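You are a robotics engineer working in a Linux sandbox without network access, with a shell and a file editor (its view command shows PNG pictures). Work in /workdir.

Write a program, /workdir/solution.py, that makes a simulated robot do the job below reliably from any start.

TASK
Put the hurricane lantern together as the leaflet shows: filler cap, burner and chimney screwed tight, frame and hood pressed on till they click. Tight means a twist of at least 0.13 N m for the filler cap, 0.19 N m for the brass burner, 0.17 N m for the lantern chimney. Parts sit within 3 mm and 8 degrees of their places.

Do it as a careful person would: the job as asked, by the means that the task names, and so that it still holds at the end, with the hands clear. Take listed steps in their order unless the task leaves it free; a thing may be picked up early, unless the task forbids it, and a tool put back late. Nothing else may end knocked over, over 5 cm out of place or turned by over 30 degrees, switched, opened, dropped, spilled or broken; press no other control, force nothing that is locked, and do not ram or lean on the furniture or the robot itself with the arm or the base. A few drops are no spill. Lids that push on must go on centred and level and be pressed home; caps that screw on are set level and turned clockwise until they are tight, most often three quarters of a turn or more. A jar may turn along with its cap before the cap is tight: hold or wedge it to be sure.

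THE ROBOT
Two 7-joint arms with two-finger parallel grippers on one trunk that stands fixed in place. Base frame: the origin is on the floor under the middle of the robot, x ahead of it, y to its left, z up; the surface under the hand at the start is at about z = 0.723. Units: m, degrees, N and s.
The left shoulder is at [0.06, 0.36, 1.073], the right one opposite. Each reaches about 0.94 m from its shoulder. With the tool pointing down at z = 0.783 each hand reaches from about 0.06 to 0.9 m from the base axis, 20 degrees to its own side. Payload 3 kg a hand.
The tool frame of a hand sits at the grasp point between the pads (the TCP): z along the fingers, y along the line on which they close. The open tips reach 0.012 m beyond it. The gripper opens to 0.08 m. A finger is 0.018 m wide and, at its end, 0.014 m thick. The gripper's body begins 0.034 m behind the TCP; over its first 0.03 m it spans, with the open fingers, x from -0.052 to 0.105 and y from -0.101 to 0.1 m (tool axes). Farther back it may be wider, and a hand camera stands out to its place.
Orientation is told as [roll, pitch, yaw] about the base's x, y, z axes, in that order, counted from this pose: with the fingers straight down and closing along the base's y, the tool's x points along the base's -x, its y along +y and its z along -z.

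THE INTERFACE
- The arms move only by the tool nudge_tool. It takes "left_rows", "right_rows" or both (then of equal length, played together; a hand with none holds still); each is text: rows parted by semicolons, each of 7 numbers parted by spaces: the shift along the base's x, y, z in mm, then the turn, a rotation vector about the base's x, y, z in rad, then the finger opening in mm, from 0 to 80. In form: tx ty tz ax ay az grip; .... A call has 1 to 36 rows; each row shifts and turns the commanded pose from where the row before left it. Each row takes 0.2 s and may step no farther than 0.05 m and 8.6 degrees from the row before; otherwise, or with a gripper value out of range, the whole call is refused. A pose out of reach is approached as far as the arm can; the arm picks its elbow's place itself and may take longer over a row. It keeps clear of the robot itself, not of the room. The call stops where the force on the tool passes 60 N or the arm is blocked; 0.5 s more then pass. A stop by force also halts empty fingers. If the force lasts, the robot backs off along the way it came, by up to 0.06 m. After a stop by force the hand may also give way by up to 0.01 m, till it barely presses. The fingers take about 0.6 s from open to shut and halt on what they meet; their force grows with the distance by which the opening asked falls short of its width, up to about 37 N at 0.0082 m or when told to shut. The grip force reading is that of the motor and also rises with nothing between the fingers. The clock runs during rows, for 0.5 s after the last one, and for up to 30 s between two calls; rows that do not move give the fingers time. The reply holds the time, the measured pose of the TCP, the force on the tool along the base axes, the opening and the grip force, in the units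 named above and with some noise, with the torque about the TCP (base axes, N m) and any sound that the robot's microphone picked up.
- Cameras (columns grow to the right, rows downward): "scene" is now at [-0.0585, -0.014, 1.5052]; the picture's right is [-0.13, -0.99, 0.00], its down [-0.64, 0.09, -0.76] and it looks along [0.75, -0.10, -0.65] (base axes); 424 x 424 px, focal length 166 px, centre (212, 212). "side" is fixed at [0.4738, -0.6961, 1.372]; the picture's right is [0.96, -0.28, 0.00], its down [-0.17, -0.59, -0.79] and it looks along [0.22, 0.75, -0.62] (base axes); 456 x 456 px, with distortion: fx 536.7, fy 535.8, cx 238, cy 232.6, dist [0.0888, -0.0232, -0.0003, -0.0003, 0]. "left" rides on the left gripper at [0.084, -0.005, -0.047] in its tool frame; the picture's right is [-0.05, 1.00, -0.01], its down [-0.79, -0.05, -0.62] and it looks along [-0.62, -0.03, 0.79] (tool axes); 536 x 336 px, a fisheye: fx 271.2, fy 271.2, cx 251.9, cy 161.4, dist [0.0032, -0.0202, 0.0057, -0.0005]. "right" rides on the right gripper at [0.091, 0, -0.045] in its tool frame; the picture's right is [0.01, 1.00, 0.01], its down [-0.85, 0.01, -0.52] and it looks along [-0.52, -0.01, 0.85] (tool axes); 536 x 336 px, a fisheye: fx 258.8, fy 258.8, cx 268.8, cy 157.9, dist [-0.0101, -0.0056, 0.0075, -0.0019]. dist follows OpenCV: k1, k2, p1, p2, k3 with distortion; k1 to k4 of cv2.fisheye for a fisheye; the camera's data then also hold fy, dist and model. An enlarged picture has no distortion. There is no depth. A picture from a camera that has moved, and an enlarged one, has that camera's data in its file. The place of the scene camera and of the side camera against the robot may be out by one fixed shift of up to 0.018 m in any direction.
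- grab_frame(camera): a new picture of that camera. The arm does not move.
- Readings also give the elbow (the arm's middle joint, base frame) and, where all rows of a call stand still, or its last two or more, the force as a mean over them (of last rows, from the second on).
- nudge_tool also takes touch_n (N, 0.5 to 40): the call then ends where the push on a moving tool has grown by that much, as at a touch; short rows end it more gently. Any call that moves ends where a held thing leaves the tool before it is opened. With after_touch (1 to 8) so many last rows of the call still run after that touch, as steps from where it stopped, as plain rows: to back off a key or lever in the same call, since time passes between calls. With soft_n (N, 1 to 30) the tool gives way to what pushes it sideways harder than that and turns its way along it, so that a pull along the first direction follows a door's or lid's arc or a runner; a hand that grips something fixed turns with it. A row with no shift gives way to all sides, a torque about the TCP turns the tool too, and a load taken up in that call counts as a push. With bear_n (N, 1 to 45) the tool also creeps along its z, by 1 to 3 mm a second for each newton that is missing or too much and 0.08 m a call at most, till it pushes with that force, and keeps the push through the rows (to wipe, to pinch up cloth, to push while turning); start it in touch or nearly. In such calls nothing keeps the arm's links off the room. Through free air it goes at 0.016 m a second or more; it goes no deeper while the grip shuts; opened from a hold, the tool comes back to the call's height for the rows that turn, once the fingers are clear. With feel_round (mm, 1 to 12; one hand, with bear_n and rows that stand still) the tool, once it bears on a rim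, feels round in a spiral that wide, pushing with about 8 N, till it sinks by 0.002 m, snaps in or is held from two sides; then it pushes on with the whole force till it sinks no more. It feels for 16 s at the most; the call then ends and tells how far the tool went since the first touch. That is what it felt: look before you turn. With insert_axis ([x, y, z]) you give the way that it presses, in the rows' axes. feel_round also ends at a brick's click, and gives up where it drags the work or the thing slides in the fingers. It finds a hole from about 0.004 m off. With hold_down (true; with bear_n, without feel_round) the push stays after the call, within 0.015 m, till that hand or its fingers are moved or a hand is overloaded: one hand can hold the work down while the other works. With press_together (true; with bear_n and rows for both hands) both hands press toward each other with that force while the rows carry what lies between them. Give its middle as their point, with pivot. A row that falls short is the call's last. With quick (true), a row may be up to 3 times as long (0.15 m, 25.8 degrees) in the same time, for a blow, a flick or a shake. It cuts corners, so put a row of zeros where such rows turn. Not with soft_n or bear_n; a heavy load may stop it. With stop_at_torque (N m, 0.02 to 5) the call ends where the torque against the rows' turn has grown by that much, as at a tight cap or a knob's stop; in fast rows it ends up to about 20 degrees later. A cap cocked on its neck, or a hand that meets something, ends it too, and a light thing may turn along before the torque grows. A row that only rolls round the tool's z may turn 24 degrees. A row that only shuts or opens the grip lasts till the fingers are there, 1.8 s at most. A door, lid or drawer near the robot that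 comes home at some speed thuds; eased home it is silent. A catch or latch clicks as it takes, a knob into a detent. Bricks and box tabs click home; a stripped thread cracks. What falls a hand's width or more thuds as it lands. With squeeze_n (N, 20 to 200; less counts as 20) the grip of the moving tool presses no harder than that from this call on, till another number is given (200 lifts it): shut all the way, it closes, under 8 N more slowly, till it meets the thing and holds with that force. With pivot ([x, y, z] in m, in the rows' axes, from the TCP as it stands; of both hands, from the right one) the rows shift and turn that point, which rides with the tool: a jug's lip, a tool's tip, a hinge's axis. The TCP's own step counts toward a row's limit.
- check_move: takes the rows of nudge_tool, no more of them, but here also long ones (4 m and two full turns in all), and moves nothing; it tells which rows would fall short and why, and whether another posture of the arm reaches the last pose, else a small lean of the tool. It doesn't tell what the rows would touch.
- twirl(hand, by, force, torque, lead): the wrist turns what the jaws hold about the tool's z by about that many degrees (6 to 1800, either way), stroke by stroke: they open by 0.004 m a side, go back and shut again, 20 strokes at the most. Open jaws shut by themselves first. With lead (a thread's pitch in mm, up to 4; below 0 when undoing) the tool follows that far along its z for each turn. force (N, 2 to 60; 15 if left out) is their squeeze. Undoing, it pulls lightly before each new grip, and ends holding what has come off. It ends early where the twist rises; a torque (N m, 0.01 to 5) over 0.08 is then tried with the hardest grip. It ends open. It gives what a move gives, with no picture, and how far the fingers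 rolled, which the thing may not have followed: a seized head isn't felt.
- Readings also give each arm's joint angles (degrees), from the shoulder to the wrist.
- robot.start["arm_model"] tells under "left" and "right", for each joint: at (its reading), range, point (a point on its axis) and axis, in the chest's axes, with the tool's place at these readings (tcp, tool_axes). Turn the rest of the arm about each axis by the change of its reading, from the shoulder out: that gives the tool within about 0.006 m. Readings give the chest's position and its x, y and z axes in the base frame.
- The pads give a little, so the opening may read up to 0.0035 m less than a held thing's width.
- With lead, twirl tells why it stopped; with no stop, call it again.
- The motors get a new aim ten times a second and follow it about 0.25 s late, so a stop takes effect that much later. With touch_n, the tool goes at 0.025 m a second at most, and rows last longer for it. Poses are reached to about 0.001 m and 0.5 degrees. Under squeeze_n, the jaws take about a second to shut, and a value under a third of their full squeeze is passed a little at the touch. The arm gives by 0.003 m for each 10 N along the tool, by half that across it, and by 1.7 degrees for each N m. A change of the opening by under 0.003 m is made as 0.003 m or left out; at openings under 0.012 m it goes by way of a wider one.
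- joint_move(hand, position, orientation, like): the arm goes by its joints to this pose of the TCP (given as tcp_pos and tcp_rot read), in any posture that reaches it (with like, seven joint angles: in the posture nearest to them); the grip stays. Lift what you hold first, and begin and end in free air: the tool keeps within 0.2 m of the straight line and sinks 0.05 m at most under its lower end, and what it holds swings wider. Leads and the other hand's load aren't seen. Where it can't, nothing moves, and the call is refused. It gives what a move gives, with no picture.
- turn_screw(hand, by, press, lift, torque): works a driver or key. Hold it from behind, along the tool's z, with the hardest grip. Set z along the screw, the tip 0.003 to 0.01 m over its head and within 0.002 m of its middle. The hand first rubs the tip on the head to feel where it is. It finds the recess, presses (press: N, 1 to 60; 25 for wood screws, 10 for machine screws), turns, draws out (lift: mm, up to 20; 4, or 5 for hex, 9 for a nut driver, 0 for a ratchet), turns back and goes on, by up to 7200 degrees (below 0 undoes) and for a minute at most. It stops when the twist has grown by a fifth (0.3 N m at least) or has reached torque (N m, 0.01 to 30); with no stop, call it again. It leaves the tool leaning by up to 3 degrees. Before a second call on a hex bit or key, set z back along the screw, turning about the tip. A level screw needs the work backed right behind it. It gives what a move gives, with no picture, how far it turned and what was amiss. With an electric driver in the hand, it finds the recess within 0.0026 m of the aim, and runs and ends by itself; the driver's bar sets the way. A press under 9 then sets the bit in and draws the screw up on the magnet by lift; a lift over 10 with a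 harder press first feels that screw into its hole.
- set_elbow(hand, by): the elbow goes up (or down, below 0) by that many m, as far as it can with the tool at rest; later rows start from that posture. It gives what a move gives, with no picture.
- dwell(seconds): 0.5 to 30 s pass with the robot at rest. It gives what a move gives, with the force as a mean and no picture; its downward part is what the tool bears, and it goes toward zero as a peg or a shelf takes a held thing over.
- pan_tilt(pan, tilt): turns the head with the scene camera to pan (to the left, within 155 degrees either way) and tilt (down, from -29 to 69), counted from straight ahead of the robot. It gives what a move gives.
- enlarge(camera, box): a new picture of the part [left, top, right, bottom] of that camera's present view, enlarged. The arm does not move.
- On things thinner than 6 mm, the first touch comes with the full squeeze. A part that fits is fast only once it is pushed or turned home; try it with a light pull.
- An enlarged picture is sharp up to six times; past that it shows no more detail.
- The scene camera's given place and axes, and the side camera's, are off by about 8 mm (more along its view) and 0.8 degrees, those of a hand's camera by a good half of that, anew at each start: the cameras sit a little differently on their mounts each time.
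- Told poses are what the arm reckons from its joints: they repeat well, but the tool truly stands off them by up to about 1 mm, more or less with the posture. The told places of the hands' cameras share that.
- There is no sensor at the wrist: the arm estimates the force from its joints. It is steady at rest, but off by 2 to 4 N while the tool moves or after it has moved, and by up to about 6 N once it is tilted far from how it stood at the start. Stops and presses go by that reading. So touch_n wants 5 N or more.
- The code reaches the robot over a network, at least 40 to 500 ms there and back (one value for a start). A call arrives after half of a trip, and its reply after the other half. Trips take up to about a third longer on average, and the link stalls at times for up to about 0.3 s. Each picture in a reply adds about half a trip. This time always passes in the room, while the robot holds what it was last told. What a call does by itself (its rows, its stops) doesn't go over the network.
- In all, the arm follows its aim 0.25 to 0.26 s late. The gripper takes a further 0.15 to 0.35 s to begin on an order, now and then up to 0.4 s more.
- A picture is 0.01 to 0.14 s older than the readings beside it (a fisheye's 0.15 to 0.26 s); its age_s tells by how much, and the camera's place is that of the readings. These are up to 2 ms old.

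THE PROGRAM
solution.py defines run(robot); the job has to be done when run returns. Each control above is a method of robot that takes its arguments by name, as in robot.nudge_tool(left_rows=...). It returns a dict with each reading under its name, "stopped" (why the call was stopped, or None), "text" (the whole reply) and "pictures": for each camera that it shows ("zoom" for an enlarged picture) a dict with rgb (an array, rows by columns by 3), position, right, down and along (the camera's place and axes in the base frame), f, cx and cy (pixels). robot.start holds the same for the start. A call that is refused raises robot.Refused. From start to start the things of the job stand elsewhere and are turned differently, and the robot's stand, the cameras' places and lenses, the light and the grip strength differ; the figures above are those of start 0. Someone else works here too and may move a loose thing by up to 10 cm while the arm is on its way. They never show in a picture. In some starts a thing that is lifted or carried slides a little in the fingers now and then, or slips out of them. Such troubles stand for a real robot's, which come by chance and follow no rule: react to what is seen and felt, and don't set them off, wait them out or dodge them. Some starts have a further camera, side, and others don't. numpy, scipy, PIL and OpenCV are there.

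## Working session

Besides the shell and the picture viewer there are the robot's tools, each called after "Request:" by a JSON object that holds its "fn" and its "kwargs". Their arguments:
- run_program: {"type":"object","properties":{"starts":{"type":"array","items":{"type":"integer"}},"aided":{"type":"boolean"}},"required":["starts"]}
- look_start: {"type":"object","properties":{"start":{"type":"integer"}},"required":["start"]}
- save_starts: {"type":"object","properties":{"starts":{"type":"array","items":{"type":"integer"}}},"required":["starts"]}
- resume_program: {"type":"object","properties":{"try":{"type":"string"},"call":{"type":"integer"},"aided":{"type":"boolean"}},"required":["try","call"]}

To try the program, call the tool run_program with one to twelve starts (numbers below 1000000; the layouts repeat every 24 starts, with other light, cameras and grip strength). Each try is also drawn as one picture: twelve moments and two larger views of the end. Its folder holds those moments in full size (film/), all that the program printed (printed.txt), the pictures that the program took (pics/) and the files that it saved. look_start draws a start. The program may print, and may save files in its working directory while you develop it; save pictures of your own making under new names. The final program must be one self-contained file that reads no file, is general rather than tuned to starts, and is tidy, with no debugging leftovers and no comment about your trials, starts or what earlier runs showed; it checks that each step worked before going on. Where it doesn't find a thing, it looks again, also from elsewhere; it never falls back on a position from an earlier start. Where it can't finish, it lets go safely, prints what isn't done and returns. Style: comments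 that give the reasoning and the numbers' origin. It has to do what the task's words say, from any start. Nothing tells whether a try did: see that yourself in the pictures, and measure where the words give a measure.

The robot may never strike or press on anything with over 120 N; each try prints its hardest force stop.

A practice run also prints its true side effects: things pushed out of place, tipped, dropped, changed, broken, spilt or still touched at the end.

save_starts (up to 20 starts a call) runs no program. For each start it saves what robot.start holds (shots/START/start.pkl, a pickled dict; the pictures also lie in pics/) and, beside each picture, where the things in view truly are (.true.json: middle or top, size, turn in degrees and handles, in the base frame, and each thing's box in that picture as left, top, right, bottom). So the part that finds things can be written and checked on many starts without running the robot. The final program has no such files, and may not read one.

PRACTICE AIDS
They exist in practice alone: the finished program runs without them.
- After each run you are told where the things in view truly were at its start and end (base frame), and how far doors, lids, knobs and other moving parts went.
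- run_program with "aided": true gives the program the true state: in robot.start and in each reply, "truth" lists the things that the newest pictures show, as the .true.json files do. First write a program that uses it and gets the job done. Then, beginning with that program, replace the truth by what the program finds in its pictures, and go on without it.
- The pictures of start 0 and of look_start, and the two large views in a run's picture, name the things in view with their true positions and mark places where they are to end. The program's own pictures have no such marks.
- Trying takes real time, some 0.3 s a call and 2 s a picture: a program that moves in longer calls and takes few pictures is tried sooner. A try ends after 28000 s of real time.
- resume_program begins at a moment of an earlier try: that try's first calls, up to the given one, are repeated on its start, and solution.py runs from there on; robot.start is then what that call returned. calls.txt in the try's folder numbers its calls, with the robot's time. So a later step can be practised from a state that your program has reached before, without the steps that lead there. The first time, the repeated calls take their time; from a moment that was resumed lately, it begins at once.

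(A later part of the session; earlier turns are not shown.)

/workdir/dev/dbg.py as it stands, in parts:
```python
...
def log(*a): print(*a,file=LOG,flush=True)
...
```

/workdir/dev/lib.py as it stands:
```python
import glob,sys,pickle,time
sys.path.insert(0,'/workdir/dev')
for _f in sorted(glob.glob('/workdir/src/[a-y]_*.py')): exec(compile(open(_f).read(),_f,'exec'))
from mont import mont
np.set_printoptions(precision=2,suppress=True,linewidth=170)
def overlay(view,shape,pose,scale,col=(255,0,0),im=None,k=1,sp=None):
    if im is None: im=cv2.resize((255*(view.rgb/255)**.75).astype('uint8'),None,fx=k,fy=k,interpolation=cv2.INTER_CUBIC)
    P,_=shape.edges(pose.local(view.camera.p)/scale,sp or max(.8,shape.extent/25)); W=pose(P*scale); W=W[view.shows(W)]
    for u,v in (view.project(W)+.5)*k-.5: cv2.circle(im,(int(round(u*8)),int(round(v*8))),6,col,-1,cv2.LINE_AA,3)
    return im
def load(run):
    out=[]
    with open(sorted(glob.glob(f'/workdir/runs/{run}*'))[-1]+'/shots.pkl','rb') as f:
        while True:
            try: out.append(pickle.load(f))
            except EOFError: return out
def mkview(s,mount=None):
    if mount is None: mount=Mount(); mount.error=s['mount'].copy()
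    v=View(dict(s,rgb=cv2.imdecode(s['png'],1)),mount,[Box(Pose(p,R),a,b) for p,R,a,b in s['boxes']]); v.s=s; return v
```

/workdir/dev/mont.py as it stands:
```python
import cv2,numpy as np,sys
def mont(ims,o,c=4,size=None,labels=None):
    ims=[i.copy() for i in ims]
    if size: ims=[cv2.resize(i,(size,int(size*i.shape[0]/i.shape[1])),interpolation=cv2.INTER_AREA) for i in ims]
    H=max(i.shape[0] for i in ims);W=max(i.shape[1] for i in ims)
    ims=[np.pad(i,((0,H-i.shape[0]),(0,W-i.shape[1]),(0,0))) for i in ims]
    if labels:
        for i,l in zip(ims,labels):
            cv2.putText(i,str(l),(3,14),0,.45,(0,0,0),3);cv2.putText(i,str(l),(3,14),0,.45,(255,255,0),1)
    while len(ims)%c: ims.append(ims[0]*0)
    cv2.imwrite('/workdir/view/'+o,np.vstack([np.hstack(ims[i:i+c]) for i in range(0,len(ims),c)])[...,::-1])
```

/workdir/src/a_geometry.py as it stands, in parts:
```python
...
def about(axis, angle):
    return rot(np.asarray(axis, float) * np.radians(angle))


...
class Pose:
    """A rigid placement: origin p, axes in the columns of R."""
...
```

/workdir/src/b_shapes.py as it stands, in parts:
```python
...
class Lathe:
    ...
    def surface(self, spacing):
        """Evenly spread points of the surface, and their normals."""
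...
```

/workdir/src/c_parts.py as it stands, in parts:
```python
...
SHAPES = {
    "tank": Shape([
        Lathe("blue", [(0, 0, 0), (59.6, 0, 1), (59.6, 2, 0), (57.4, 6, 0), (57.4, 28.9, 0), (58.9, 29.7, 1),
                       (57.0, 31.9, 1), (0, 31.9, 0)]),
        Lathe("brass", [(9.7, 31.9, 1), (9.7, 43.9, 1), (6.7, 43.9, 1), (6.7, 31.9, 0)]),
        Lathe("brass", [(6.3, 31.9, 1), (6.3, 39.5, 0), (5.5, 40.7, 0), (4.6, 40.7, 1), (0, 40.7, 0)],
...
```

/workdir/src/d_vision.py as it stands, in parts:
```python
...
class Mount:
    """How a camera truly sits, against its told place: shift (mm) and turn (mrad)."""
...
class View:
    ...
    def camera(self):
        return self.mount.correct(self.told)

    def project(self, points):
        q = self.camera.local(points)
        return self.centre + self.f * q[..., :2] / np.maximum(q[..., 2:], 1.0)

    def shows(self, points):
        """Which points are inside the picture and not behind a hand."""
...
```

Request:
{"fn": "run_program", "kwargs": {"starts": [36,37,38,39,40,41,42,43,44,45,46,47], "aided": true}}

```text
start 36: the program ran to its end; ended at 108 s after 75 calls; force stops 0; side effects: none; picture: runs/019_start36/film.png
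truly, at the start (base frame, m): lantern tank middle [0.796, 0.241, 0.753], turned -39.0 degrees; wick holder middle [0.675, 0.435, 0.755], turned -44.0 degrees; burner cone middle [0.706, 0.061, 0.754], turned -52.0 degrees; globe plate middle [0.768, 0.48, 0.745], turned 173.0 degrees; glass globe middle [0.849, 0.108, 0.766], turned -33.0 degrees; wire guard middle [0.862, -0.041, 0.753], turned 123.0 degrees; filler cap middle [0.563, 0.296, 0.729], turned 142.0 degrees; brass burner middle [0.601, 0.367, 0.744], turned -116.0 degrees; lantern frame middle [0.7, -0.05, 0.748], turned 147.0 degrees; lantern chimney middle [0.722, 0.386, 0.745], turned -4.0 degrees; lantern hood middle [0.624, 0.215, 0.743], turned 165.0 degrees; yellow baby t-shirt middle [0.827, -0.27, 0.758], its own corners (two of the hem, then the upper outer ends) [[0.795, -0.293, 0.732], [0.774, -0.231, 0.727], [0.779, -0.214, 0.726], [0.897, -0.312, 0.727]], the middle of its top edge [0.812, -0.235, 0.759], 21% lying open; pink washing basket middle [0.821, -0.265, 0.752], turned -84.0 degrees
truly, at the end (base frame, m): lantern tank middle [0.796, 0.241, 0.753], turned -39.0 degrees; wick holder middle [0.675, 0.435, 0.755], turned -44.0 degrees; burner cone middle [0.706, 0.061, 0.754], turned -52.0 degrees; globe plate middle [0.768, 0.48, 0.745], turned 173.0 degrees; glass globe middle [0.849, 0.108, 0.766], turned -33.0 degrees; wire guard middle [0.862, -0.041, 0.753], turned 123.0 degrees; filler cap middle [0.563, 0.296, 0.729], turned 142.0 degrees; brass burner middle [0.601, 0.367, 0.744], turned -116.0 degrees; lantern frame middle [0.7, -0.05, 0.748], turned 147.0 degrees; lantern chimney middle [0.722, 0.386, 0.745], turned -4.0 degrees; lantern hood middle [0.624, 0.215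, 0.743], turned 165.0 degrees; teal pile middle [0.721, 0.668, 0.772], turned -84.0 degrees; grey felt board middle [0.747, 0.2, 0.745], turned -84.0 degrees

start 37: the program ran to its end; ended at 111 s after 75 calls; force stops 0; side effects: none; picture: runs/019_start37/film.png
truly, at the start (base frame, m): lantern tank middle [0.836, 0.153, 0.749], turned 177.0 degrees; wick holder middle [0.766, 0.452, 0.739], turned 163.0 degrees; burner cone middle [0.595, 0.369, 0.75], turned 157.0 degrees; globe plate middle [0.784, 0.36, 0.742], turned -96.0 degrees; glass globe middle [0.888, -0.061, 0.763], turned -84.0 degrees; wire guard middle [0.84, -0.207, 0.75], turned -45.0 degrees; filler cap middle [0.62, 0.214, 0.733], turned -63.0 degrees; brass burner middle [0.682, 0.246, 0.741], turned -48.0 degrees; lantern frame middle [0.722, -0.159, 0.747], turned 90.0 degrees; lantern chimney middle [0.662, -0.018, 0.742], turned 5.0 degrees; lantern hood middle [0.664, 0.108, 0.74], turned -140.0 degrees; grey felt board middle [0.764, 0.079, 0.742], turned -84.0 degrees; teal pile middle [0.737, 0.548, 0.768], turned -84.0 degrees; yellow baby t-shirt middle [0.844, -0.39, 0.755], its own corners (two of the hem, then the upper outer ends) [[0.813, -0.413, 0.729], [0.791, -0.351, 0.724], [0.797, -0.335, 0.723], [0.915, -0.433, 0.724]], the middle of its top edge [0.829, -0.355, 0.756], 21% lying open; pink washing basket middle [0.838, -0.385, 0.749], turned -84.0 degrees; folded baby t-shirt middle [0.744, 0.547, 0.748], turned -83.0 degrees
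truly, at the end (base frame, m): lantern tank middle [0.836, 0.153, 0.749], turned 177.0 degrees; wick holder middle [0.766, 0.452, 0.739], turned 163.0 degrees; burner cone middle [0.595, 0.369, 0.75], turned 157.0 degrees; globe plate middle [0.784, 0.36, 0.742], turned -96.0 degrees; glass globe middle [0.888, -0.061, 0.763], turned -84.0 degrees; wire guard middle [0.84, -0.207, 0.75], turned -45.0 degrees; filler cap middle [0.62, 0.214, 0.733], turned -63.0 degrees; brass burner middle [0.682, 0.246, 0.741], turned -48.0 degrees; lantern frame middle [0.722, -0.159, 0.747], turned 90.0 degrees; lantern chimney middle [0.662, -0.018, 0.742], turned 5.0 degrees; lantern hood middle [0.664, 0.108, 0.74], turned -140.0 degrees; teal pile middle [0.737, 0.548, 0.768], turned -84.0 degrees; folded baby t-shirt middle [0.744, 0.547, 0.748], turned -83.0 degrees; folded baby t-shirt middle [0.739, 0.548, 0.728], turned -85.0 degrees

start 38: the program ran to its end; ended at 123 s after 75 calls; force stops 0; side effects: none; picture: runs/019_start38/film.png
truly, at the start (base frame, m): lantern tank middle [0.786, 0.086, 0.745], turned 155.0 degrees; wick holder middle [0.828, 0.436, 0.748], turned 113.0 degrees; burner cone middle [0.786, 0.202, 0.746], turned 133.0 degrees; globe plate middle [0.822, 0.384, 0.737], turned -12.0 degrees; glass globe middle [0.83, -0.048, 0.758], turned 166.0 degrees; wire guard middle [0.799, -0.194, 0.745], turned 138.0 degrees; filler cap middle [0.637, 0.296, 0.728], turned 87.0 degrees; brass burner middle [0.583, 0.082, 0.73], turned -166.0 degrees; lantern frame middle [0.67, -0.18, 0.741], turned -10.0 degrees; lantern chimney middle [0.668, 0.027, 0.738], turned 29.0 degrees; lantern hood middle [0.606, 0.204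, 0.733], turned 32.0 degrees; yellow baby t-shirt middle [0.77, -0.366, 0.75], its own corners (two of the hem, then the upper outer ends) [[0.735, -0.385, 0.725], [0.723, -0.321, 0.72], [0.731, -0.305, 0.719], [0.833, -0.419, 0.719]], the middle of its top edge [0.76, -0.33, 0.752], 21% lying open; grey felt board middle [0.76, 0.11, 0.737], turned -93.0 degrees; pink washing basket middle [0.764, -0.361, 0.746], turned -93.0 degrees; teal pile middle [0.803, 0.577, 0.764], turned -92.0 degrees; folded baby t-shirt middle [0.81, 0.575, 0.744], turned -92.0 degrees
truly, at the end (base frame, m): lantern tank middle [0.786, 0.086, 0.745], turned 155.0 degrees; wick holder middle [0.828, 0.436, 0.748], turned 113.0 degrees; burner cone middle [0.786, 0.202, 0.746], turned 133.0 degrees; globe plate middle [0.822, 0.384, 0.737], turned -12.0 degrees; glass globe middle [0.83, -0.048, 0.758], turned 166.0 degrees; wire guard middle [0.799, -0.194, 0.745], turned 138.0 degrees; filler cap middle [0.637, 0.296, 0.728], turned 87.0 degrees; brass burner middle [0.583, 0.082, 0.73], turned -166.0 degrees; lantern frame middle [0.67, -0.18, 0.741], turned -10.0 degrees; lantern chimney middle [0.668, 0.027, 0.738], turned 29.0 degrees; lantern hood middle [0.606, 0.204, 0.733], turned 32.0 degrees; yellow baby t-shirt middle [0.77, -0.366, 0.75], its own corners (two of the hem, then the upper outer ends) [[0.735, -0.385, 0.725], [0.723, -0.321, 0.72], [0.731, -0.305, 0.719], [0.833, -0.419, 0.719]], the middle of its top edge [0.76, -0.33, 0.752], 21% lying open; pink washing basket middle [0.764, -0.361, 0.746], turned -93.0 degrees

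start 39: the program ran to its end; ended at 110 s after 75 calls; force stops 0; side effects: none; picture: runs/019_start39/film.png
truly, at the start (base frame, m): lantern tank middle [0.765, 0.197, 0.743], turned -6.0 degrees; wick holder middle [0.779, 0.343, 0.746], turned -51.0 degrees; burner cone middle [0.688, 0.016, 0.744], turned -63.0 degrees; globe plate middle [0.813, 0.408, 0.735], turned -59.0 degrees; glass globe middle [0.873, 0.022, 0.756], turned -40.0 degrees; wire guard middle [0.828, -0.113, 0.743], turned 109.0 degrees; filler cap middle [0.646, 0.345, 0.726], turned 106.0 degrees; brass burner middle [0.584, 0.113, 0.728], turned 122.0 degrees; lantern frame middle [0.676, -0.103, 0.736], turned 88.0 degrees; lantern chimney middle [0.891, 0.274, 0.735], turned -22.0 degrees; lantern hood middle [0.739, 0.305, 0.734], turned 39.0 degrees; yellow baby t-shirt middle [0.812, -0.334, 0.749], its own corners (two of the hem, then the upper outer ends) [[0.778, -0.355, 0.723], [0.762, -0.291, 0.718], [0.769, -0.275, 0.718], [0.878, -0.383, 0.718]], the middle of its top edge [0.799, -0.298, 0.75], 21% lying open; pink washing basket middle [0.806, -0.329, 0.742], turned -89.0 degrees
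truly, at the end (base frame, m): lantern tank middle [0.765, 0.197, 0.743], turned -6.0 degrees; wick holder middle [0.779, 0.343, 0.746], turned -51.0 degrees; burner cone middle [0.688, 0.016, 0.744], turned -63.0 degrees; globe plate middle [0.813, 0.408, 0.735], turned -59.0 degrees; glass globe middle [0.873, 0.022, 0.756], turned -40.0 degrees; wire guard middle [0.828, -0.113, 0.743], turned 109.0 degrees; filler cap middle [0.646, 0.345, 0.726], turned 106.0 degrees; brass burner middle [0.584, 0.113, 0.728], turned 122.0 degrees; lantern frame middle [0.676, -0.103, 0.736], turned 88.0 degrees; lantern chimney middle [0.891, 0.274, 0.735], turned -22.0 degrees; lantern hood middle [0.739, 0.305, 0.734], turned 39.0 degrees

start 40: the program ran to its end; ended at 91 s after 75 calls; force stops 0; side effects: none; picture: runs/019_start40/film.png
truly, at the start (base frame, m): lantern tank middle [0.779, 0.105, 0.742], turned -18.0 degrees; wick holder middle [0.823, 0.456, 0.745], turned 159.0 degrees; burner cone middle [0.636, 0.014, 0.743], turned 125.0 degrees; globe plate middle [0.76, 0.4, 0.734], turned -3.0 degrees; glass globe middle [0.816, -0.013, 0.755], turned -170.0 degrees; wire guard middle [0.854, -0.137, 0.742], turned -129.0 degrees; filler cap middle [0.584, 0.266, 0.725], turned -37.0 degrees; brass burner middle [0.684, 0.259, 0.733], turned 133.0 degrees; lantern frame middle [0.692, -0.155, 0.737], turned 61.0 degrees; lantern chimney middle [0.855, 0.234, 0.734], turned 165.0 degrees; lantern hood middle [0.595, 0.174, 0.732], turned -105.0 degrees; yellow baby t-shirt middle [0.828, -0.352, 0.746], its own corners (two of the hem, then the upper outer ends) [[0.797, -0.375, 0.721], [0.774, -0.314, 0.716], [0.78, -0.297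, 0.715], [0.899, -0.394, 0.715]], the middle of its top edge [0.813, -0.318, 0.748], 21% lying open; grey felt board middle [0.743, 0.117, 0.734], turned -83.0 degrees; teal pile middle [0.711, 0.585, 0.76], turned -83.0 degrees; pink washing basket middle [0.822, -0.347, 0.739], turned -83.0 degrees
truly, at the end (base frame, m): lantern tank middle [0.779, 0.105, 0.742], turned -18.0 degrees; wick holder middle [0.823, 0.456, 0.745], turned 159.0 degrees; burner cone middle [0.636, 0.014, 0.743], turned 125.0 degrees; globe plate middle [0.76, 0.4, 0.734], turned -3.0 degrees; glass globe middle [0.816, -0.013, 0.755], turned -170.0 degrees; wire guard middle [0.854, -0.137, 0.742], turned -129.0 degrees; filler cap middle [0.584, 0.266, 0.725], turned -37.0 degrees; brass burner middle [0.684, 0.259, 0.733], turned 133.0 degrees; lantern frame middle [0.692, -0.155, 0.737], turned 61.0 degrees; lantern chimney middle [0.855, 0.234, 0.734], turned 165.0 degrees; lantern hood middle [0.595, 0.174, 0.732], turned -105.0 degrees; teal pile middle [0.711, 0.585, 0.76], turned -83.0 degrees; folded baby t-shirt middle [0.718, 0.584, 0.74], turned -83.0 degrees; folded baby t-shirt middle [0.713, 0.585, 0.72], turned -84.0 degrees

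start 41: the program ran to its end; ended at 113 s after 75 calls; force stops 0; side effects: none; picture: runs/019_start41/film.png
truly, at the start (base frame, m): lantern tank middle [0.781, 0.204, 0.74], turned -85.0 degrees; wick holder middle [0.765, 0.288, 0.743], turned 0.0 degrees; burner cone middle [0.7, 0.065, 0.741], turned -3.0 degrees; globe plate middle [0.796, 0.454, 0.733], turned -109.0 degrees; glass globe middle [0.875, 0.084, 0.752], turned 44.0 degrees; wire guard middle [0.867, -0.094, 0.74], turned 112.0 degrees; filler cap middle [0.58, 0.207, 0.718], turned -170.0 degrees; brass burner middle [0.65, 0.19, 0.732], turned -60.0 degrees; lantern frame middle [0.739, -0.036, 0.736], turned -174.0 degrees; lantern chimney middle [0.801, 0.338, 0.733], turned -163.0 degrees; lantern hood middle [0.596, 0.021, 0.725], turned -16.0 degrees; yellow baby t-shirt middle [0.822, -0.287, 0.747], its own corners (two of the hem, then the upper outer ends) [[0.79, -0.31, 0.721], [0.769, -0.247, 0.716], [0.776, -0.231, 0.716], [0.891, -0.331, 0.716]], the middle of its top edge [0.808, -0.252, 0.748], 21% lying open; pink washing basket middle [0.816, -0.282, 0.74], turned -85.0 degrees; grey felt board middle [0.766, 0.192, 0.733], turned -86.0 degrees
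truly, at the end (base frame, m): lantern tank middle [0.781, 0.204, 0.74], turned -85.0 degrees; wick holder middle [0.765, 0.288, 0.743], turned 0.0 degrees; burner cone middle [0.7, 0.065, 0.741], turned -3.0 degrees; globe plate middle [0.796, 0.454, 0.733], turned -109.0 degrees; glass globe middle [0.875, 0.084, 0.752], turned 44.0 degrees; wire guard middle [0.867, -0.094, 0.74], turned 112.0 degrees; filler cap middle [0.58, 0.207, 0.718], turned -170.0 degrees; brass burner middle [0.65, 0.19, 0.732], turned -60.0 degrees; lantern frame middle [0.739, -0.036, 0.736], turned -174.0 degrees; lantern chimney middle [0.801, 0.338, 0.733], turned -163.0 degrees; lantern hood middle [0.596, 0.021, 0.725], turned -16.0 degrees; grey felt board middle [0.766, 0.192, 0.733], turned -86.0 degrees; lantern leaflet middle [1.031, 0.212, 0.837], turned -87.0 degrees

start 42: the program ran to its end; ended at 101 s after 75 calls; force stops 0; side effects: none; picture: runs/019_start42/film.png
truly, at the start (base frame, m): lantern tank middle [0.774, 0.026, 0.749], turned -91.0 degrees; wick holder middle [0.878, 0.215, 0.745], turned -105.0 degrees; burner cone middle [0.678, -0.036, 0.75], turned 91.0 degrees; globe plate middle [0.771, 0.318, 0.742], turned -6.0 degrees; glass globe middle [0.836, -0.095, 0.762], turned -119.0 degrees; wire guard middle [0.787, -0.246, 0.75], turned 31.0 degrees; filler cap middle [0.624, 0.248, 0.733], turned 123.0 degrees; brass burner middle [0.697, 0.183, 0.741], turned -128.0 degrees; lantern frame middle [0.66, -0.202, 0.743], turned 104.0 degrees; lantern chimney middle [0.808, 0.232, 0.742], turned 24.0 degrees; lantern hood middle [0.562, -0.102, 0.734], turned 106.0 degrees; yellow baby t-shirt middle [0.815, -0.421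, 0.756], its own corners (two of the hem, then the upper outer ends) [[0.783, -0.443, 0.73], [0.763, -0.381, 0.725], [0.769, -0.364, 0.724], [0.884, -0.465, 0.724]], the middle of its top edge [0.801, -0.386, 0.757], 21% lying open; pink washing basket middle [0.809, -0.416, 0.748], turned -85.0 degrees; grey felt board middle [0.745, 0.051, 0.742], turned -85.0 degrees
truly, at the end (base frame, m): lantern tank middle [0.774, 0.026, 0.749], turned -91.0 degrees; wick holder middle [0.878, 0.215, 0.745], turned -105.0 degrees; burner cone middle [0.678, -0.036, 0.75], turned 91.0 degrees; globe plate middle [0.771, 0.318, 0.742], turned -6.0 degrees; glass globe middle [0.836, -0.095, 0.762], turned -119.0 degrees; wire guard middle [0.787, -0.246, 0.75], turned 31.0 degrees; filler cap middle [0.624, 0.248, 0.733], turned 123.0 degrees; brass burner middle [0.697, 0.183, 0.741], turned -128.0 degrees; lantern frame middle [0.66, -0.202, 0.743], turned 104.0 degrees; lantern chimney middle [0.808, 0.232, 0.742], turned 24.0 degrees; lantern hood middle [0.562, -0.102, 0.734], turned 106.0 degrees; teal pile middle [0.729, 0.519, 0.77], turned -85.0 degrees; folded baby t-shirt middle [0.736, 0.518, 0.749], turned -85.0 degrees; folded baby t-shirt middle [0.731, 0.52, 0.729], turned -86.0 degrees; yellow baby t-shirt middle [0.815, -0.421, 0.756], its own corners (two of the hem, then the upper outer ends) [[0.783, -0.443, 0.73], [0.763, -0.381, 0.725], [0.769, -0.364, 0.724], [0.884, -0.465, 0.724]], the middle of its top edge [0.801, -0.386, 0.757], 21% lying open; pink washing basket middle [0.809, -0.416, 0.748], turned -85.0 degrees

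start 43: the program ran to its end; ended at 91 s after 75 calls; force stops 0; side effects: none; picture: runs/019_start43/film.png
truly, at the start (base frame, m): lantern tank middle [0.801, 0.233, 0.755], turned 16.0 degrees; wick holder middle [0.604, 0.513, 0.758], turned -132.0 degrees; burner cone middle [0.662, 0.144, 0.756], turned -111.0 degrees; globe plate middle [0.79, 0.476, 0.748], turned 59.0 degrees; glass globe middle [0.818, 0.035, 0.768], turned -70.0 degrees; wire guard middle [0.841, -0.049, 0.756], turned -142.0 degrees; filler cap middle [0.634, 0.303, 0.739], turned 161.0 degrees; brass burner middle [0.581, 0.244, 0.74], turned -150.0 degrees; lantern frame middle [0.685, -0.023, 0.751], turned -159.0 degrees; lantern chimney middle [0.823, 0.384, 0.748], turned 174.0 degrees; lantern hood middle [0.572, 0.162, 0.74], turned 70.0 degrees; grey felt board middle [0.769, 0.206, 0.748], turned -84.0 degrees; teal pile middle [0.73, 0.679, 0.775], turned -83.0 degrees; folded baby t-shirt middle [0.737, 0.677, 0.755], turned -83.0 degrees; folded baby t-shirt middle [0.733, 0.679, 0.735], turned -84.0 degrees
truly, at the end (base frame, m): lantern tank middle [0.801, 0.233, 0.755], turned 16.0 degrees; wick holder middle [0.604, 0.513, 0.758], turned -132.0 degrees; burner cone middle [0.662, 0.144, 0.756], turned -111.0 degrees; globe plate middle [0.79, 0.476, 0.748], turned 59.0 degrees; glass globe middle [0.818, 0.035, 0.768], turned -70.0 degrees; wire guard middle [0.841, -0.049, 0.756], turned -142.0 degrees; filler cap middle [0.634, 0.303, 0.739], turned 161.0 degrees; brass burner middle [0.581, 0.244, 0.74], turned -150.0 degrees; lantern frame middle [0.685, -0.023, 0.751], turned -159.0 degrees; lantern chimney middle [0.823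, 0.384, 0.748], turned 174.0 degrees; lantern hood middle [0.572, 0.162, 0.74], turned 70.0 degrees

start 44: the program ran to its end; ended at 99 s after 75 calls; force stops 0; side effects: none; picture: runs/019_start44/film.png
truly, at the start (base frame, m): lantern tank middle [0.784, 0.091, 0.75], turned -172.0 degrees; wick holder middle [0.843, 0.235, 0.753], turned -144.0 degrees; burner cone middle [0.7, 0.179, 0.751], turned -173.0 degrees; globe plate middle [0.766, 0.33, 0.743], turned 48.0 degrees; glass globe middle [0.73, -0.104, 0.763], turned -10.0 degrees; wire guard middle [0.861, -0.177, 0.751], turned 148.0 degrees; filler cap middle [0.681, 0.287, 0.734], turned -130.0 degrees; brass burner middle [0.592, 0.222, 0.742], turned 95.0 degrees; lantern frame middle [0.672, -0.209, 0.745], turned -180.0 degrees; lantern chimney middle [0.648, 0.0, 0.743], turned -35.0 degrees; lantern hood middle [0.55, 0.032, 0.735], turned 105.0 degrees; teal pile middle [0.721, 0.528, 0.77], turned -84.0 degrees; yellow baby t-shirt middle [0.821, -0.41, 0.756], its own corners (two of the hem, then the upper outer ends) [[0.79, -0.433, 0.731], [0.768, -0.371, 0.726], [0.774, -0.355, 0.725], [0.891, -0.453, 0.725]], the middle of its top edge [0.806, -0.375, 0.758], 21% lying open; folded baby t-shirt middle [0.728, 0.527, 0.75], turned -84.0 degrees; pink washing basket middle [0.815, -0.405, 0.749], turned -84.0 degrees; grey felt board middle [0.744, 0.06, 0.743], turned -84.0 degrees
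truly, at the end (base frame, m): lantern tank middle [0.784, 0.091, 0.75], turned -172.0 degrees; wick holder middle [0.843, 0.235, 0.753], turned -144.0 degrees; burner cone middle [0.7, 0.179, 0.751], turned -173.0 degrees; globe plate middle [0.766, 0.33, 0.743], turned 48.0 degrees; glass globe middle [0.73, -0.104, 0.763], turned -10.0 degrees; wire guard middle [0.861, -0.177, 0.751], turned 148.0 degrees; filler cap middle [0.681, 0.287, 0.734], turned -130.0 degrees; brass burner middle [0.592, 0.222, 0.742], turned 95.0 degrees; lantern frame middle [0.672, -0.209, 0.745], turned -180.0 degrees; lantern chimney middle [0.648, 0.0, 0.743], turned -35.0 degrees; lantern hood middle [0.55, 0.032, 0.735], turned 105.0 degrees; teal pile middle [0.721, 0.528, 0.77], turned -84.0 degrees; folded baby t-shirt middle [0.728, 0.527, 0.75], turned -84.0 degrees; folded baby t-shirt middle [0.723, 0.529, 0.73], turned -85.0 degrees; yellow baby t-shirt middle [0.821, -0.41, 0.756], its own corners (two of the hem, then the upper outer ends) [[0.79, -0.433, 0.731], [0.768, -0.371, 0.726], [0.774, -0.355, 0.725], [0.891, -0.453, 0.725]], the middle of its top edge [0.806, -0.375, 0.758], 21% lying open

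start 45: the program ran to its end; ended at 99 s after 75 calls; force stops 0; side effects: none; picture: runs/019_start45/film.png
truly, at the start (base frame, m): lantern tank middle [0.773, 0.053, 0.748], turned -82.0 degrees; wick holder middle [0.87, 0.123, 0.751], turned 166.0 degrees; burner cone middle [0.789, 0.161, 0.749], turned 67.0 degrees; globe plate middle [0.798, 0.293, 0.741], turned 48.0 degrees; glass globe middle [0.841, -0.099, 0.761], turned 41.0 degrees; wire guard middle [0.828, -0.248, 0.749], turned 29.0 degrees; filler cap middle [0.56, -0.166, 0.726], turned 61.0 degrees; brass burner middle [0.655, 0.022, 0.74], turned 75.0 degrees; lantern frame middle [0.697, -0.261, 0.742], turned 141.0 degrees; lantern chimney middle [0.669, -0.04, 0.741], turned 98.0 degrees; lantern hood middle [0.569, 0.134, 0.733], turned -116.0 degrees; yellow baby t-shirt middle [0.785, -0.447, 0.755], its own corners (two of the hem, then the upper outer ends) [[0.751, -0.467, 0.729], [0.735, -0.404, 0.724], [0.742, -0.388, 0.724], [0.851, -0.496, 0.724]], the middle of its top edge [0.773, -0.411, 0.756], 21% lying open; pink washing basket middle [0.779, -0.442, 0.747], turned -89.0 degrees
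truly, at the end (base frame, m): lantern tank middle [0.773, 0.053, 0.748], turned -82.0 degrees; wick holder middle [0.87, 0.123, 0.751], turned 166.0 degrees; burner cone middle [0.789, 0.161, 0.749], turned 67.0 degrees; globe plate middle [0.798, 0.293, 0.741], turned 48.0 degrees; glass globe middle [0.841, -0.099, 0.761], turned 41.0 degrees; wire guard middle [0.828, -0.248, 0.749], turned 29.0 degrees; filler cap middle [0.56, -0.166, 0.726], turned 61.0 degrees; brass burner middle [0.655, 0.022, 0.74], turned 75.0 degrees; lantern frame middle [0.697, -0.261, 0.742], turned 141.0 degrees; lantern chimney middle [0.669, -0.04, 0.741], turned 98.0 degrees; lantern hood middle [0.569, 0.134, 0.733], turned -116.0 degrees; teal pile middle [0.762, 0.497, 0.769], turned -89.0 degrees; yellow baby t-shirt middle [0.785, -0.447, 0.755], its own corners (two of the hem, then the upper outer ends) [[0.751, -0.467, 0.729], [0.735, -0.404, 0.724], [0.742, -0.388, 0.724], [0.851, -0.496, 0.724]], the middle of its top edge [0.773, -0.411, 0.756], 21% lying open; folded baby t-shirt middle [0.769, 0.495, 0.749], turned -89.0 degrees; pink washing basket middle [0.779, -0.442, 0.747], turned -89.0 degrees; folded baby t-shirt middle [0.764, 0.496, 0.729], turned -90.0 degrees

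start 46: the program ran to its end; ended at 88 s after 75 calls; force stops 0; side effects: none; picture: runs/019_start46/film.png
truly, at the start (base frame, m): lantern tank middle [0.808, 0.155, 0.759], turned 84.0 degrees; wick holder middle [0.768, 0.295, 0.762], turned 149.0 degrees; burner cone middle [0.585, 0.438, 0.757], turned -19.0 degrees; globe plate middle [0.785, 0.411, 0.752], turned -141.0 degrees; glass globe middle [0.778, 0.006, 0.772], turned -137.0 degrees; wire guard middle [0.814, -0.148, 0.759], turned 145.0 degrees; filler cap middle [0.621, 0.244, 0.743], turned -73.0 degrees; brass burner middle [0.703, 0.314, 0.751], turned -116.0 degrees; lantern frame middle [0.68, -0.101, 0.755], turned -64.0 degrees; lantern chimney middle [0.664, 0.055, 0.752], turned 88.0 degrees; lantern hood middle [0.528, 0.224, 0.744], turned 130.0 degrees; grey felt board middle [0.747, 0.151, 0.752], turned -88.0 degrees; teal pile middle [0.753, 0.62, 0.78], turned -88.0 degrees; folded baby t-shirt middle [0.76, 0.618, 0.76], turned -87.0 degrees
truly, at the end (base frame, m): lantern tank middle [0.808, 0.155, 0.759], turned 84.0 degrees; wick holder middle [0.768, 0.295, 0.762], turned 149.0 degrees; burner cone middle [0.585, 0.438, 0.757], turned -19.0 degrees; globe plate middle [0.785, 0.411, 0.752], turned -141.0 degrees; glass globe middle [0.778, 0.006, 0.772], turned -137.0 degrees; wire guard middle [0.814, -0.148, 0.759], turned 145.0 degrees; filler cap middle [0.621, 0.244, 0.743], turned -73.0 degrees; brass burner middle [0.703, 0.314, 0.751], turned -116.0 degrees; lantern frame middle [0.68, -0.101, 0.755], turned -64.0 degrees; lantern chimney middle [0.664, 0.055, 0.752], turned 88.0 degrees; lantern hood middle [0.528, 0.224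, 0.744], turned 130.0 degrees; teal pile middle [0.753, 0.62, 0.78], turned -88.0 degrees; folded baby t-shirt middle [0.76, 0.618, 0.76], turned -87.0 degrees

start 47: the program ran to its end; ended at 110 s after 75 calls; force stops 0; side effects: none; picture: runs/019_start47/film.png
truly, at the start (base frame, m): lantern tank middle [0.763, 0.169, 0.742], turned 101.0 degrees; wick holder middle [0.561, 0.457, 0.745], turned 172.0 degrees; burner cone middle [0.697, 0.287, 0.743], turned 81.0 degrees; globe plate middle [0.746, 0.468, 0.734], turned 5.0 degrees; glass globe middle [0.823, 0.066, 0.755], turned 173.0 degrees; wire guard middle [0.844, -0.101, 0.742], turned -109.0 degrees; filler cap middle [0.677, 0.383, 0.725], turned -11.0 degrees; brass burner middle [0.557, 0.273, 0.73], turned 102.0 degrees; lantern frame middle [0.679, -0.015, 0.738], turned -165.0 degrees; lantern chimney middle [0.63, 0.109, 0.734], turned -68.0 degrees; lantern hood middle [0.555, 0.121, 0.725], turned 26.0 degrees; grey felt board middle [0.725, 0.184, 0.734], turned -84.0 degrees
truly, at the end (base frame, m): lantern tank middle [0.763, 0.169, 0.742], turned 101.0 degrees; wick holder middle [0.561, 0.457, 0.745], turned 172.0 degrees; burner cone middle [0.697, 0.287, 0.743], turned 81.0 degrees; globe plate middle [0.746, 0.468, 0.734], turned 5.0 degrees; glass globe middle [0.823, 0.066, 0.755], turned 173.0 degrees; wire guard middle [0.844, -0.101, 0.742], turned -109.0 degrees; filler cap middle [0.677, 0.383, 0.725], turned -11.0 degrees; brass burner middle [0.557, 0.273, 0.73], turned 102.0 degrees; lantern frame middle [0.679, -0.015, 0.738], turned -165.0 degrees; lantern chimney middle [0.63, 0.109, 0.734], turned -68.0 degrees; lantern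 hood middle [0.555, 0.121, 0.725], turned 26.0 degrees; teal pile middle [0.7, 0.653, 0.761], turned -84.0 degrees; folded baby t-shirt middle [0.707, 0.652, 0.74], turned -84.0 degrees; grey felt board middle [0.725, 0.184, 0.734], turned -84.0 degrees
```

```bash
cd /workdir/dev; cat /tmp/top.txt | cut -c1-110 | head -30; cat > s2.py <<'E'
from lib import *
ims=[];L=[]
for d in sorted(glob.glob('/workdir/runs/01[89]_start*')):
    S=[s for s in load(d.split('/')[-1]) if s['tag'].startswith('survey')]
    xs,ys=np.meshgrid(np.arange(1000,480,-2.5),np.arange(640,-460,-2.5),indexing='ij'); P=np.dstack([xs,ys,0*xs+S[-1]['truth']['tank']['foot_top_z'][0]*1000])
    out=np.zeros(xs.shape+(3,),'uint8'); best=np.full(xs.shape,1e9)
    for s in S:
        v=mkview(s); ok=v.shows(P); d2=np.abs(ys-v.camera.p[1]); k=ok&(d2<best); best[k]=d2[k]
        out[k]=cv2.remap(cv2.blur(v.rgb,(3,3)),v.project(P).astype('float32'),None,1)[k]
    cv2.circle(out,(int(640/2.5),int((1000-720)/2.5)),3,(255,0,0),-1)
    ims.append(out); L.append(d[-2:])
mont(ims,'a.png',4,labels=L)
E
python3 s2.py
```

```text
top - 23:12:08 up  1:33,  0 users,  load average: 0.25, 0.13, 0.03
Tasks: 104 total, 1 running, 103 sleep, 0 d-sleep, 0 stopped, 0 zombie
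%Cpu(s):  9.3 us,  4.7 sy,  0.0 ni, 76.7 id,  0.0 wa,  0.0 hi,  2.3 si,  7.0 st 
MiB Mem :   3987.2 total,   2864.4 free,    890.4 used,    456.5 buff/cache     
MiB Swap:      0.0 total,      0.0 free,      0.0 used.   3096.8 avail Mem 

  PID USER      PR  NI    VIRT    RES    SHR S  %CPU  %MEM     TIME+ COMMAND
 3531 agent     20   0  437676 128932  49920 S  19.8   3.2   0:02.07 python3.13
    1 root      10 -10   75080  20696  10188 S   4.9   0.5   0:19.06 process_a+
 3528 agent     20   0   19932  16336   8764 S   4.9   0.4   0:00.36 python3.13
 3564 agent     20   0    8484   5584   3324 R   4.9   0.1   0:00.01 top
    2 root      20   0       0      0      0 S   0.0   0.0   0:00.00 kthreadd
    3 root      20   0       0      0      0 S   0.0   0.0   0:00.00 pool_work+
    4 root       0 -20       0      0      0 I   0.0   0.0   0:00.00 kworker/R+
    5 root       0 -20       0      0      0 I   0.0   0.0   0:00.00 kworker/R+
    6 root       0 -20       0      0      0 I   0.0   0.0   0:00.00 kworker/R+
    7 root       0 -20       0      0      0 I   0.0   0.0   0:00.00 kworker/R+
    8 root       0 -20       0      0      0 I   0.0   0.0   0:00.00 kworker/R+
   10 root       0 -20       0      0      0 I   0.0   0.0   0:00.02 kworker/0+
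   12 root      20   0       0      0      0 I   0.0   0.0   0:00.10 kworker/u+
   13 root       0 -20       0      0      0 I   0.0   0.0   0:00.00 kworker/R+
   14 root      20   0       0      0      0 S   0.0   0.0   0:00.02 ksoftirqd+
   15 root      20   0       0      0      0 I   0.0   0.0   0:00.82 rcu_preem+
   16 root      20   0       0      0      0 S   0.0   0.0   0:00.00 rcu_exp_p+
   17 root      20   0       0      0      0 S   0.0   0.0   0:00.00 rcu_exp_g+
               total        used        free      shared  buff/cache   available
Mem:            3987         890        2864          13         456        3096
Swap:              0           0           0
```

View /workdir/view/a.png

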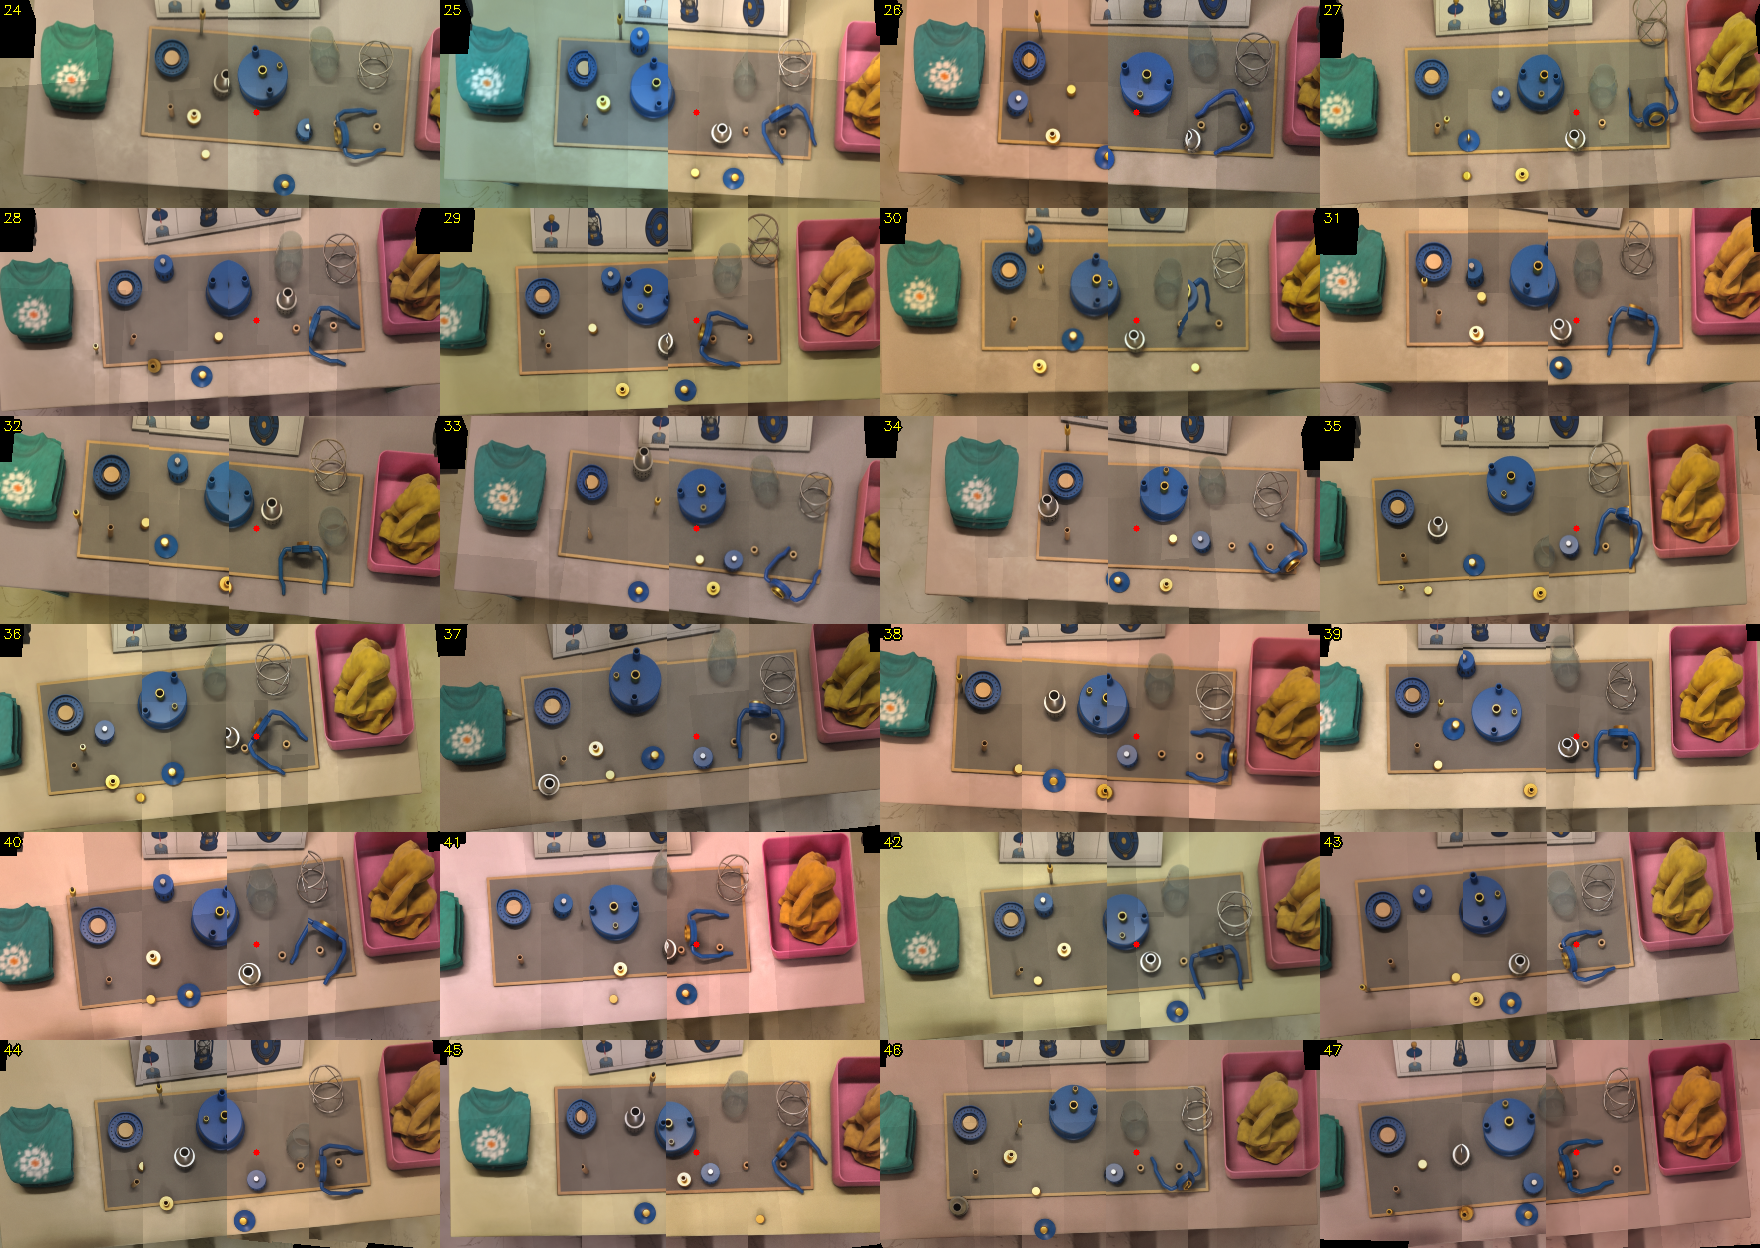

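```bash
cd /workdir/dev
cat > s3.py <<'E'
from lib import *
from collections import defaultdict
R=defaultdict(list)
def chroma(rgb):
    l=np.log(rgb.astype('float32')+15); return np.stack([l[...,2]-l[...,0],l[...,2]-l[...,1]],-1)
for d in sorted(glob.glob('/workdir/runs/01[89]_start*')):
    try: meta=pickle.load(open(d+'/meta.pkl','rb'))
    except: continue
    S=[s for s in load(d.split('/')[-1])]; T=S[-1]['truth']; S=[s for s in S if s['tag'].startswith('survey')]
    for cam in ('left','right'):
        m=Mount(); m.error=meta[cam]; V=[mkview(s,m) for s in S if s['cam']==cam]
        w=np.median(np.vstack([chroma(v.rgb[::8,::8]).reshape(-1,2) for v in V]),0)
        for n,sh in SHAPES.items():
            t=T[n]
            if t is None or t['tilt']>3: continue
            P=Pose(np.r_[t['centre'][:2],t['foot_top_z'][0]]*1000,about(Z,t['yaw']))
            col=[c for c in('blue','brass','steel','glass') if any(b.colour==c for b in sh.bodies)][0]
            pts=P(meta['scale']*np.vstack([p-2.5*nn for b in sh.bodies if b.colour==col for p,nn in [b.surface(3)]]))
            for v in V:
                k=v.shows(pts)
                if k.mean()>.9:
                    uv=v.project(pts[k]).astype(int); R[n].append(np.median(chroma(v.rgb[uv[:,1],uv[:,0]])-w,0))
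for n in R: print(n,len(R[n]),np.percentile(R[n],[0,5,50,95,100],axis=0).T.ravel())
E
python3 s3.py; grep -h calib ../runs/019*/log.txt | awk '{$1="";print}' | sed -E 's/([0-9]\.[0-9]{3})[0-9]+/\1/g; s/  */ /g'
```

```text
tank 42 [0.69 0.75 0.92 1.11 1.19 0.36 0.42 0.49 0.58 0.61]
cap 72 [-1.04 -0.86 -0.49 -0.04 -0.   -0.92 -0.78 -0.46 -0.14 -0.09]
burner 72 [-1.07 -0.94 -0.58  0.06  0.2  -0.88 -0.79 -0.5  -0.03  0.01]
wick 54 [-0.86 -0.81 -0.66 -0.15 -0.08 -0.74 -0.69 -0.52 -0.19 -0.06]
cone 77 [-0.06 -0.05  0.03  0.11  0.15 -0.07 -0.06  0.01  0.07  0.1 ]
plate 41 [0.6  0.64 0.82 1.03 1.09 0.35 0.37 0.46 0.57 0.62]
chimney 65 [0.47 0.51 0.9  1.14 1.19 0.25 0.29 0.48 0.59 0.6 ]
hood 64 [0.75 0.92 1.09 1.22 1.26 0.41 0.46 0.54 0.61 0.62]
globe 50 [ 0.02  0.04  0.08  0.17  0.18 -0.02 -0.02  0.    0.06  0.07]
guard 30 [-0.06 -0.04  0.02  0.09  0.1  -0.04 -0.03  0.    0.07  0.08]
frame 2 [0.95 0.95 0.98 1.01 1.01 0.52 0.52 0.53 0.54 0.54]
 left [796.12 242.19 726.21] -38.529 1.035 0.695 [ 2.96 -2.36 -4.32 2.19 9.59 -2.79] tank [796, 241, 753] yaw -39.0 tilt 0 z [728, 777]
 right [797.92 243.2 724.64] -38.985 1.046 0.749 [-1.42 -1.5 2.4 -2.51 0.23 -6.18] tank [796, 241, 753] yaw -39.0 tilt 0 z [728, 777]
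 left [836.01 153.33 726.06] 177.037 1.033 0.609 [-0.82 -5.25 -0.41 -7.69 -2.26 3.54] tank [836, 153, 749] yaw 177.0 tilt 0 z [725, 774]
 right [836.88 152.85 726.02] 176.746 1.030 0.714 [ 0.09 -0.63 -2.55 -5.52 -5.02 -5.21] tank [836, 153, 749] yaw 177.0 tilt 0 z [725, 774]
 left [785.08 85.5 719.87] 154.368 1.038 0.688 [ 2.38 -1.48 3.63 3.57 -8.12 -5.21] tank [786, 86, 745] yaw 155.0 tilt 0 z [721, 769]
 right [786.17 85.09 734.75] 154.831 1.029 0.627 [ 4.74 9.24 -0.75 6.56 6.49 2.7 ] tank [786, 86, 745] yaw 155.0 tilt 0 z [721, 769]
 left [764.08 196.4 719.08] -6.216 0.997 0.693 [ 1.27 -0.71 -4.13 -2.07 -7.67 -6.99] tank [765, 197, 743] yaw -6.0 tilt 0 z [719, 766]
 right [763.28 197.17 722.78] -5.594 0.988 0.737 [ 0.61 -0.31 6.91 -9.63 5.54 -1.02] tank [765, 197, 743] yaw -6.0 tilt 0 z [719, 766]
 left [778.15 104.31 717.36] -18.316 1.046 0.653 [ 3.31 1.92 -1.85 -1.71 -0.23 2.21] tank [779, 105, 742] yaw -18.0 tilt 0 z [717, 766]
 right [771.57 110.13 728.36] -18.222 1.042 0.635 [ 7.8 1.45 -0.72 12.94 5.87 -5.43] tank [779, 105, 742] yaw -18.0 tilt 0 z [717, 766]
 left [781.13 204.35 717.68] -84.923 0.970 0.700 [ 1.03 -2.77 3.58 4.31 0.8 0.11] tank [781, 204, 740] yaw -85.0 tilt 0 z [717, 763]
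 right [780.69 204.49 717.02] -84.797 0.969 0.730 [-0.7 -1.5 -2.05 -5.33 -9.06 -0.7 ] tank [781, 204, 740] yaw -85.0 tilt 0 z [717, 763]
 left [773.36 26.33 726.07] -91.058 0.989 0.650 [ 3.85 -1.78 -7.04 1.42 -2.01 1.22] tank [774, 26, 749] yaw -91.0 tilt 0 z [726, 772]
 right [773.31 26.88 725.69] -91.254 0.992 0.668 [-2.36 5.49 8.12 -2.89 2.69 5.95] tank [774, 26, 749] yaw -91.0 tilt 0 z [726, 772]
 left [800.2 233.41 731.07] 16.368 0.998 0.656 [-0.6 -4.31 5.02 -0.4 -2.37 -9. ] tank [801, 233, 755] yaw 16.0 tilt 0 z [732, 779]
 right [800.14 231.02 735.54] 16.128 0.985 0.732 [ 5.09 -0.6 -4.31 -3.27 -5.66 -3.03] tank [801, 233, 755] yaw 16.0 tilt 0 z [732, 779]
 left [784.04 91.94 726.63] -172.086 0.998 0.659 [ 2.65 -1.07 4.34 -0.99 -4.71 -5.74] tank [784, 91, 750] yaw -172.0 tilt 0 z [727, 774]
 right [783.33 90.82 727.22] -171.924 0.995 0.691 [ 2.71 0.21 -4.1 -5.07 0.04 -2.68] tank [784, 91, 750] yaw -172.0 tilt 0 z [727, 774]
 left [772.43 51.21 725.69] -81.817 0.976 0.704 [ 0.98 -4.45 2.39 -10.18 7.46 4.37] tank [773, 53, 748] yaw -82.0 tilt 0 z [725, 771]
 right [772.37 53. 724. ] -81.907 0.976 0.615 [ -1.38 1.28 5.49 -3.96 -12.51 -1.15] tank [773, 53, 748] yaw -82.0 tilt 0 z [725, 771]
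 left [808.3 155.02 736.41] 84.013 0.968 0.668 [-0.66 -3.79 -0.54 -9.18 -9.75 -2.93] tank [808, 155, 759] yaw 84.0 tilt 0 z [736, 782]
 right [807.56 156.15 739.23] 84.393 0.964 0.725 [ 1.6 -0.51 -4.53 -9.13 9.51 -3. ] tank [808, 155, 759] yaw 84.0 tilt 0 z [736, 782]
 left [763. 168.58 717.74] 101.458 1.046 0.651 [-2.41 -2.42 -8.39 9.15 1.76 -3.23] tank [763, 169, 742] yaw 101.0 tilt 0 z [717, 766]
 right [763.06 168.05 717.96] 101.759 1.046 0.707 [ 4.31 0.25 1.03 3.09 4.78 -8.8 ] tank [763, 169, 742] yaw 101.0 tilt 0 z [717, 766]
```

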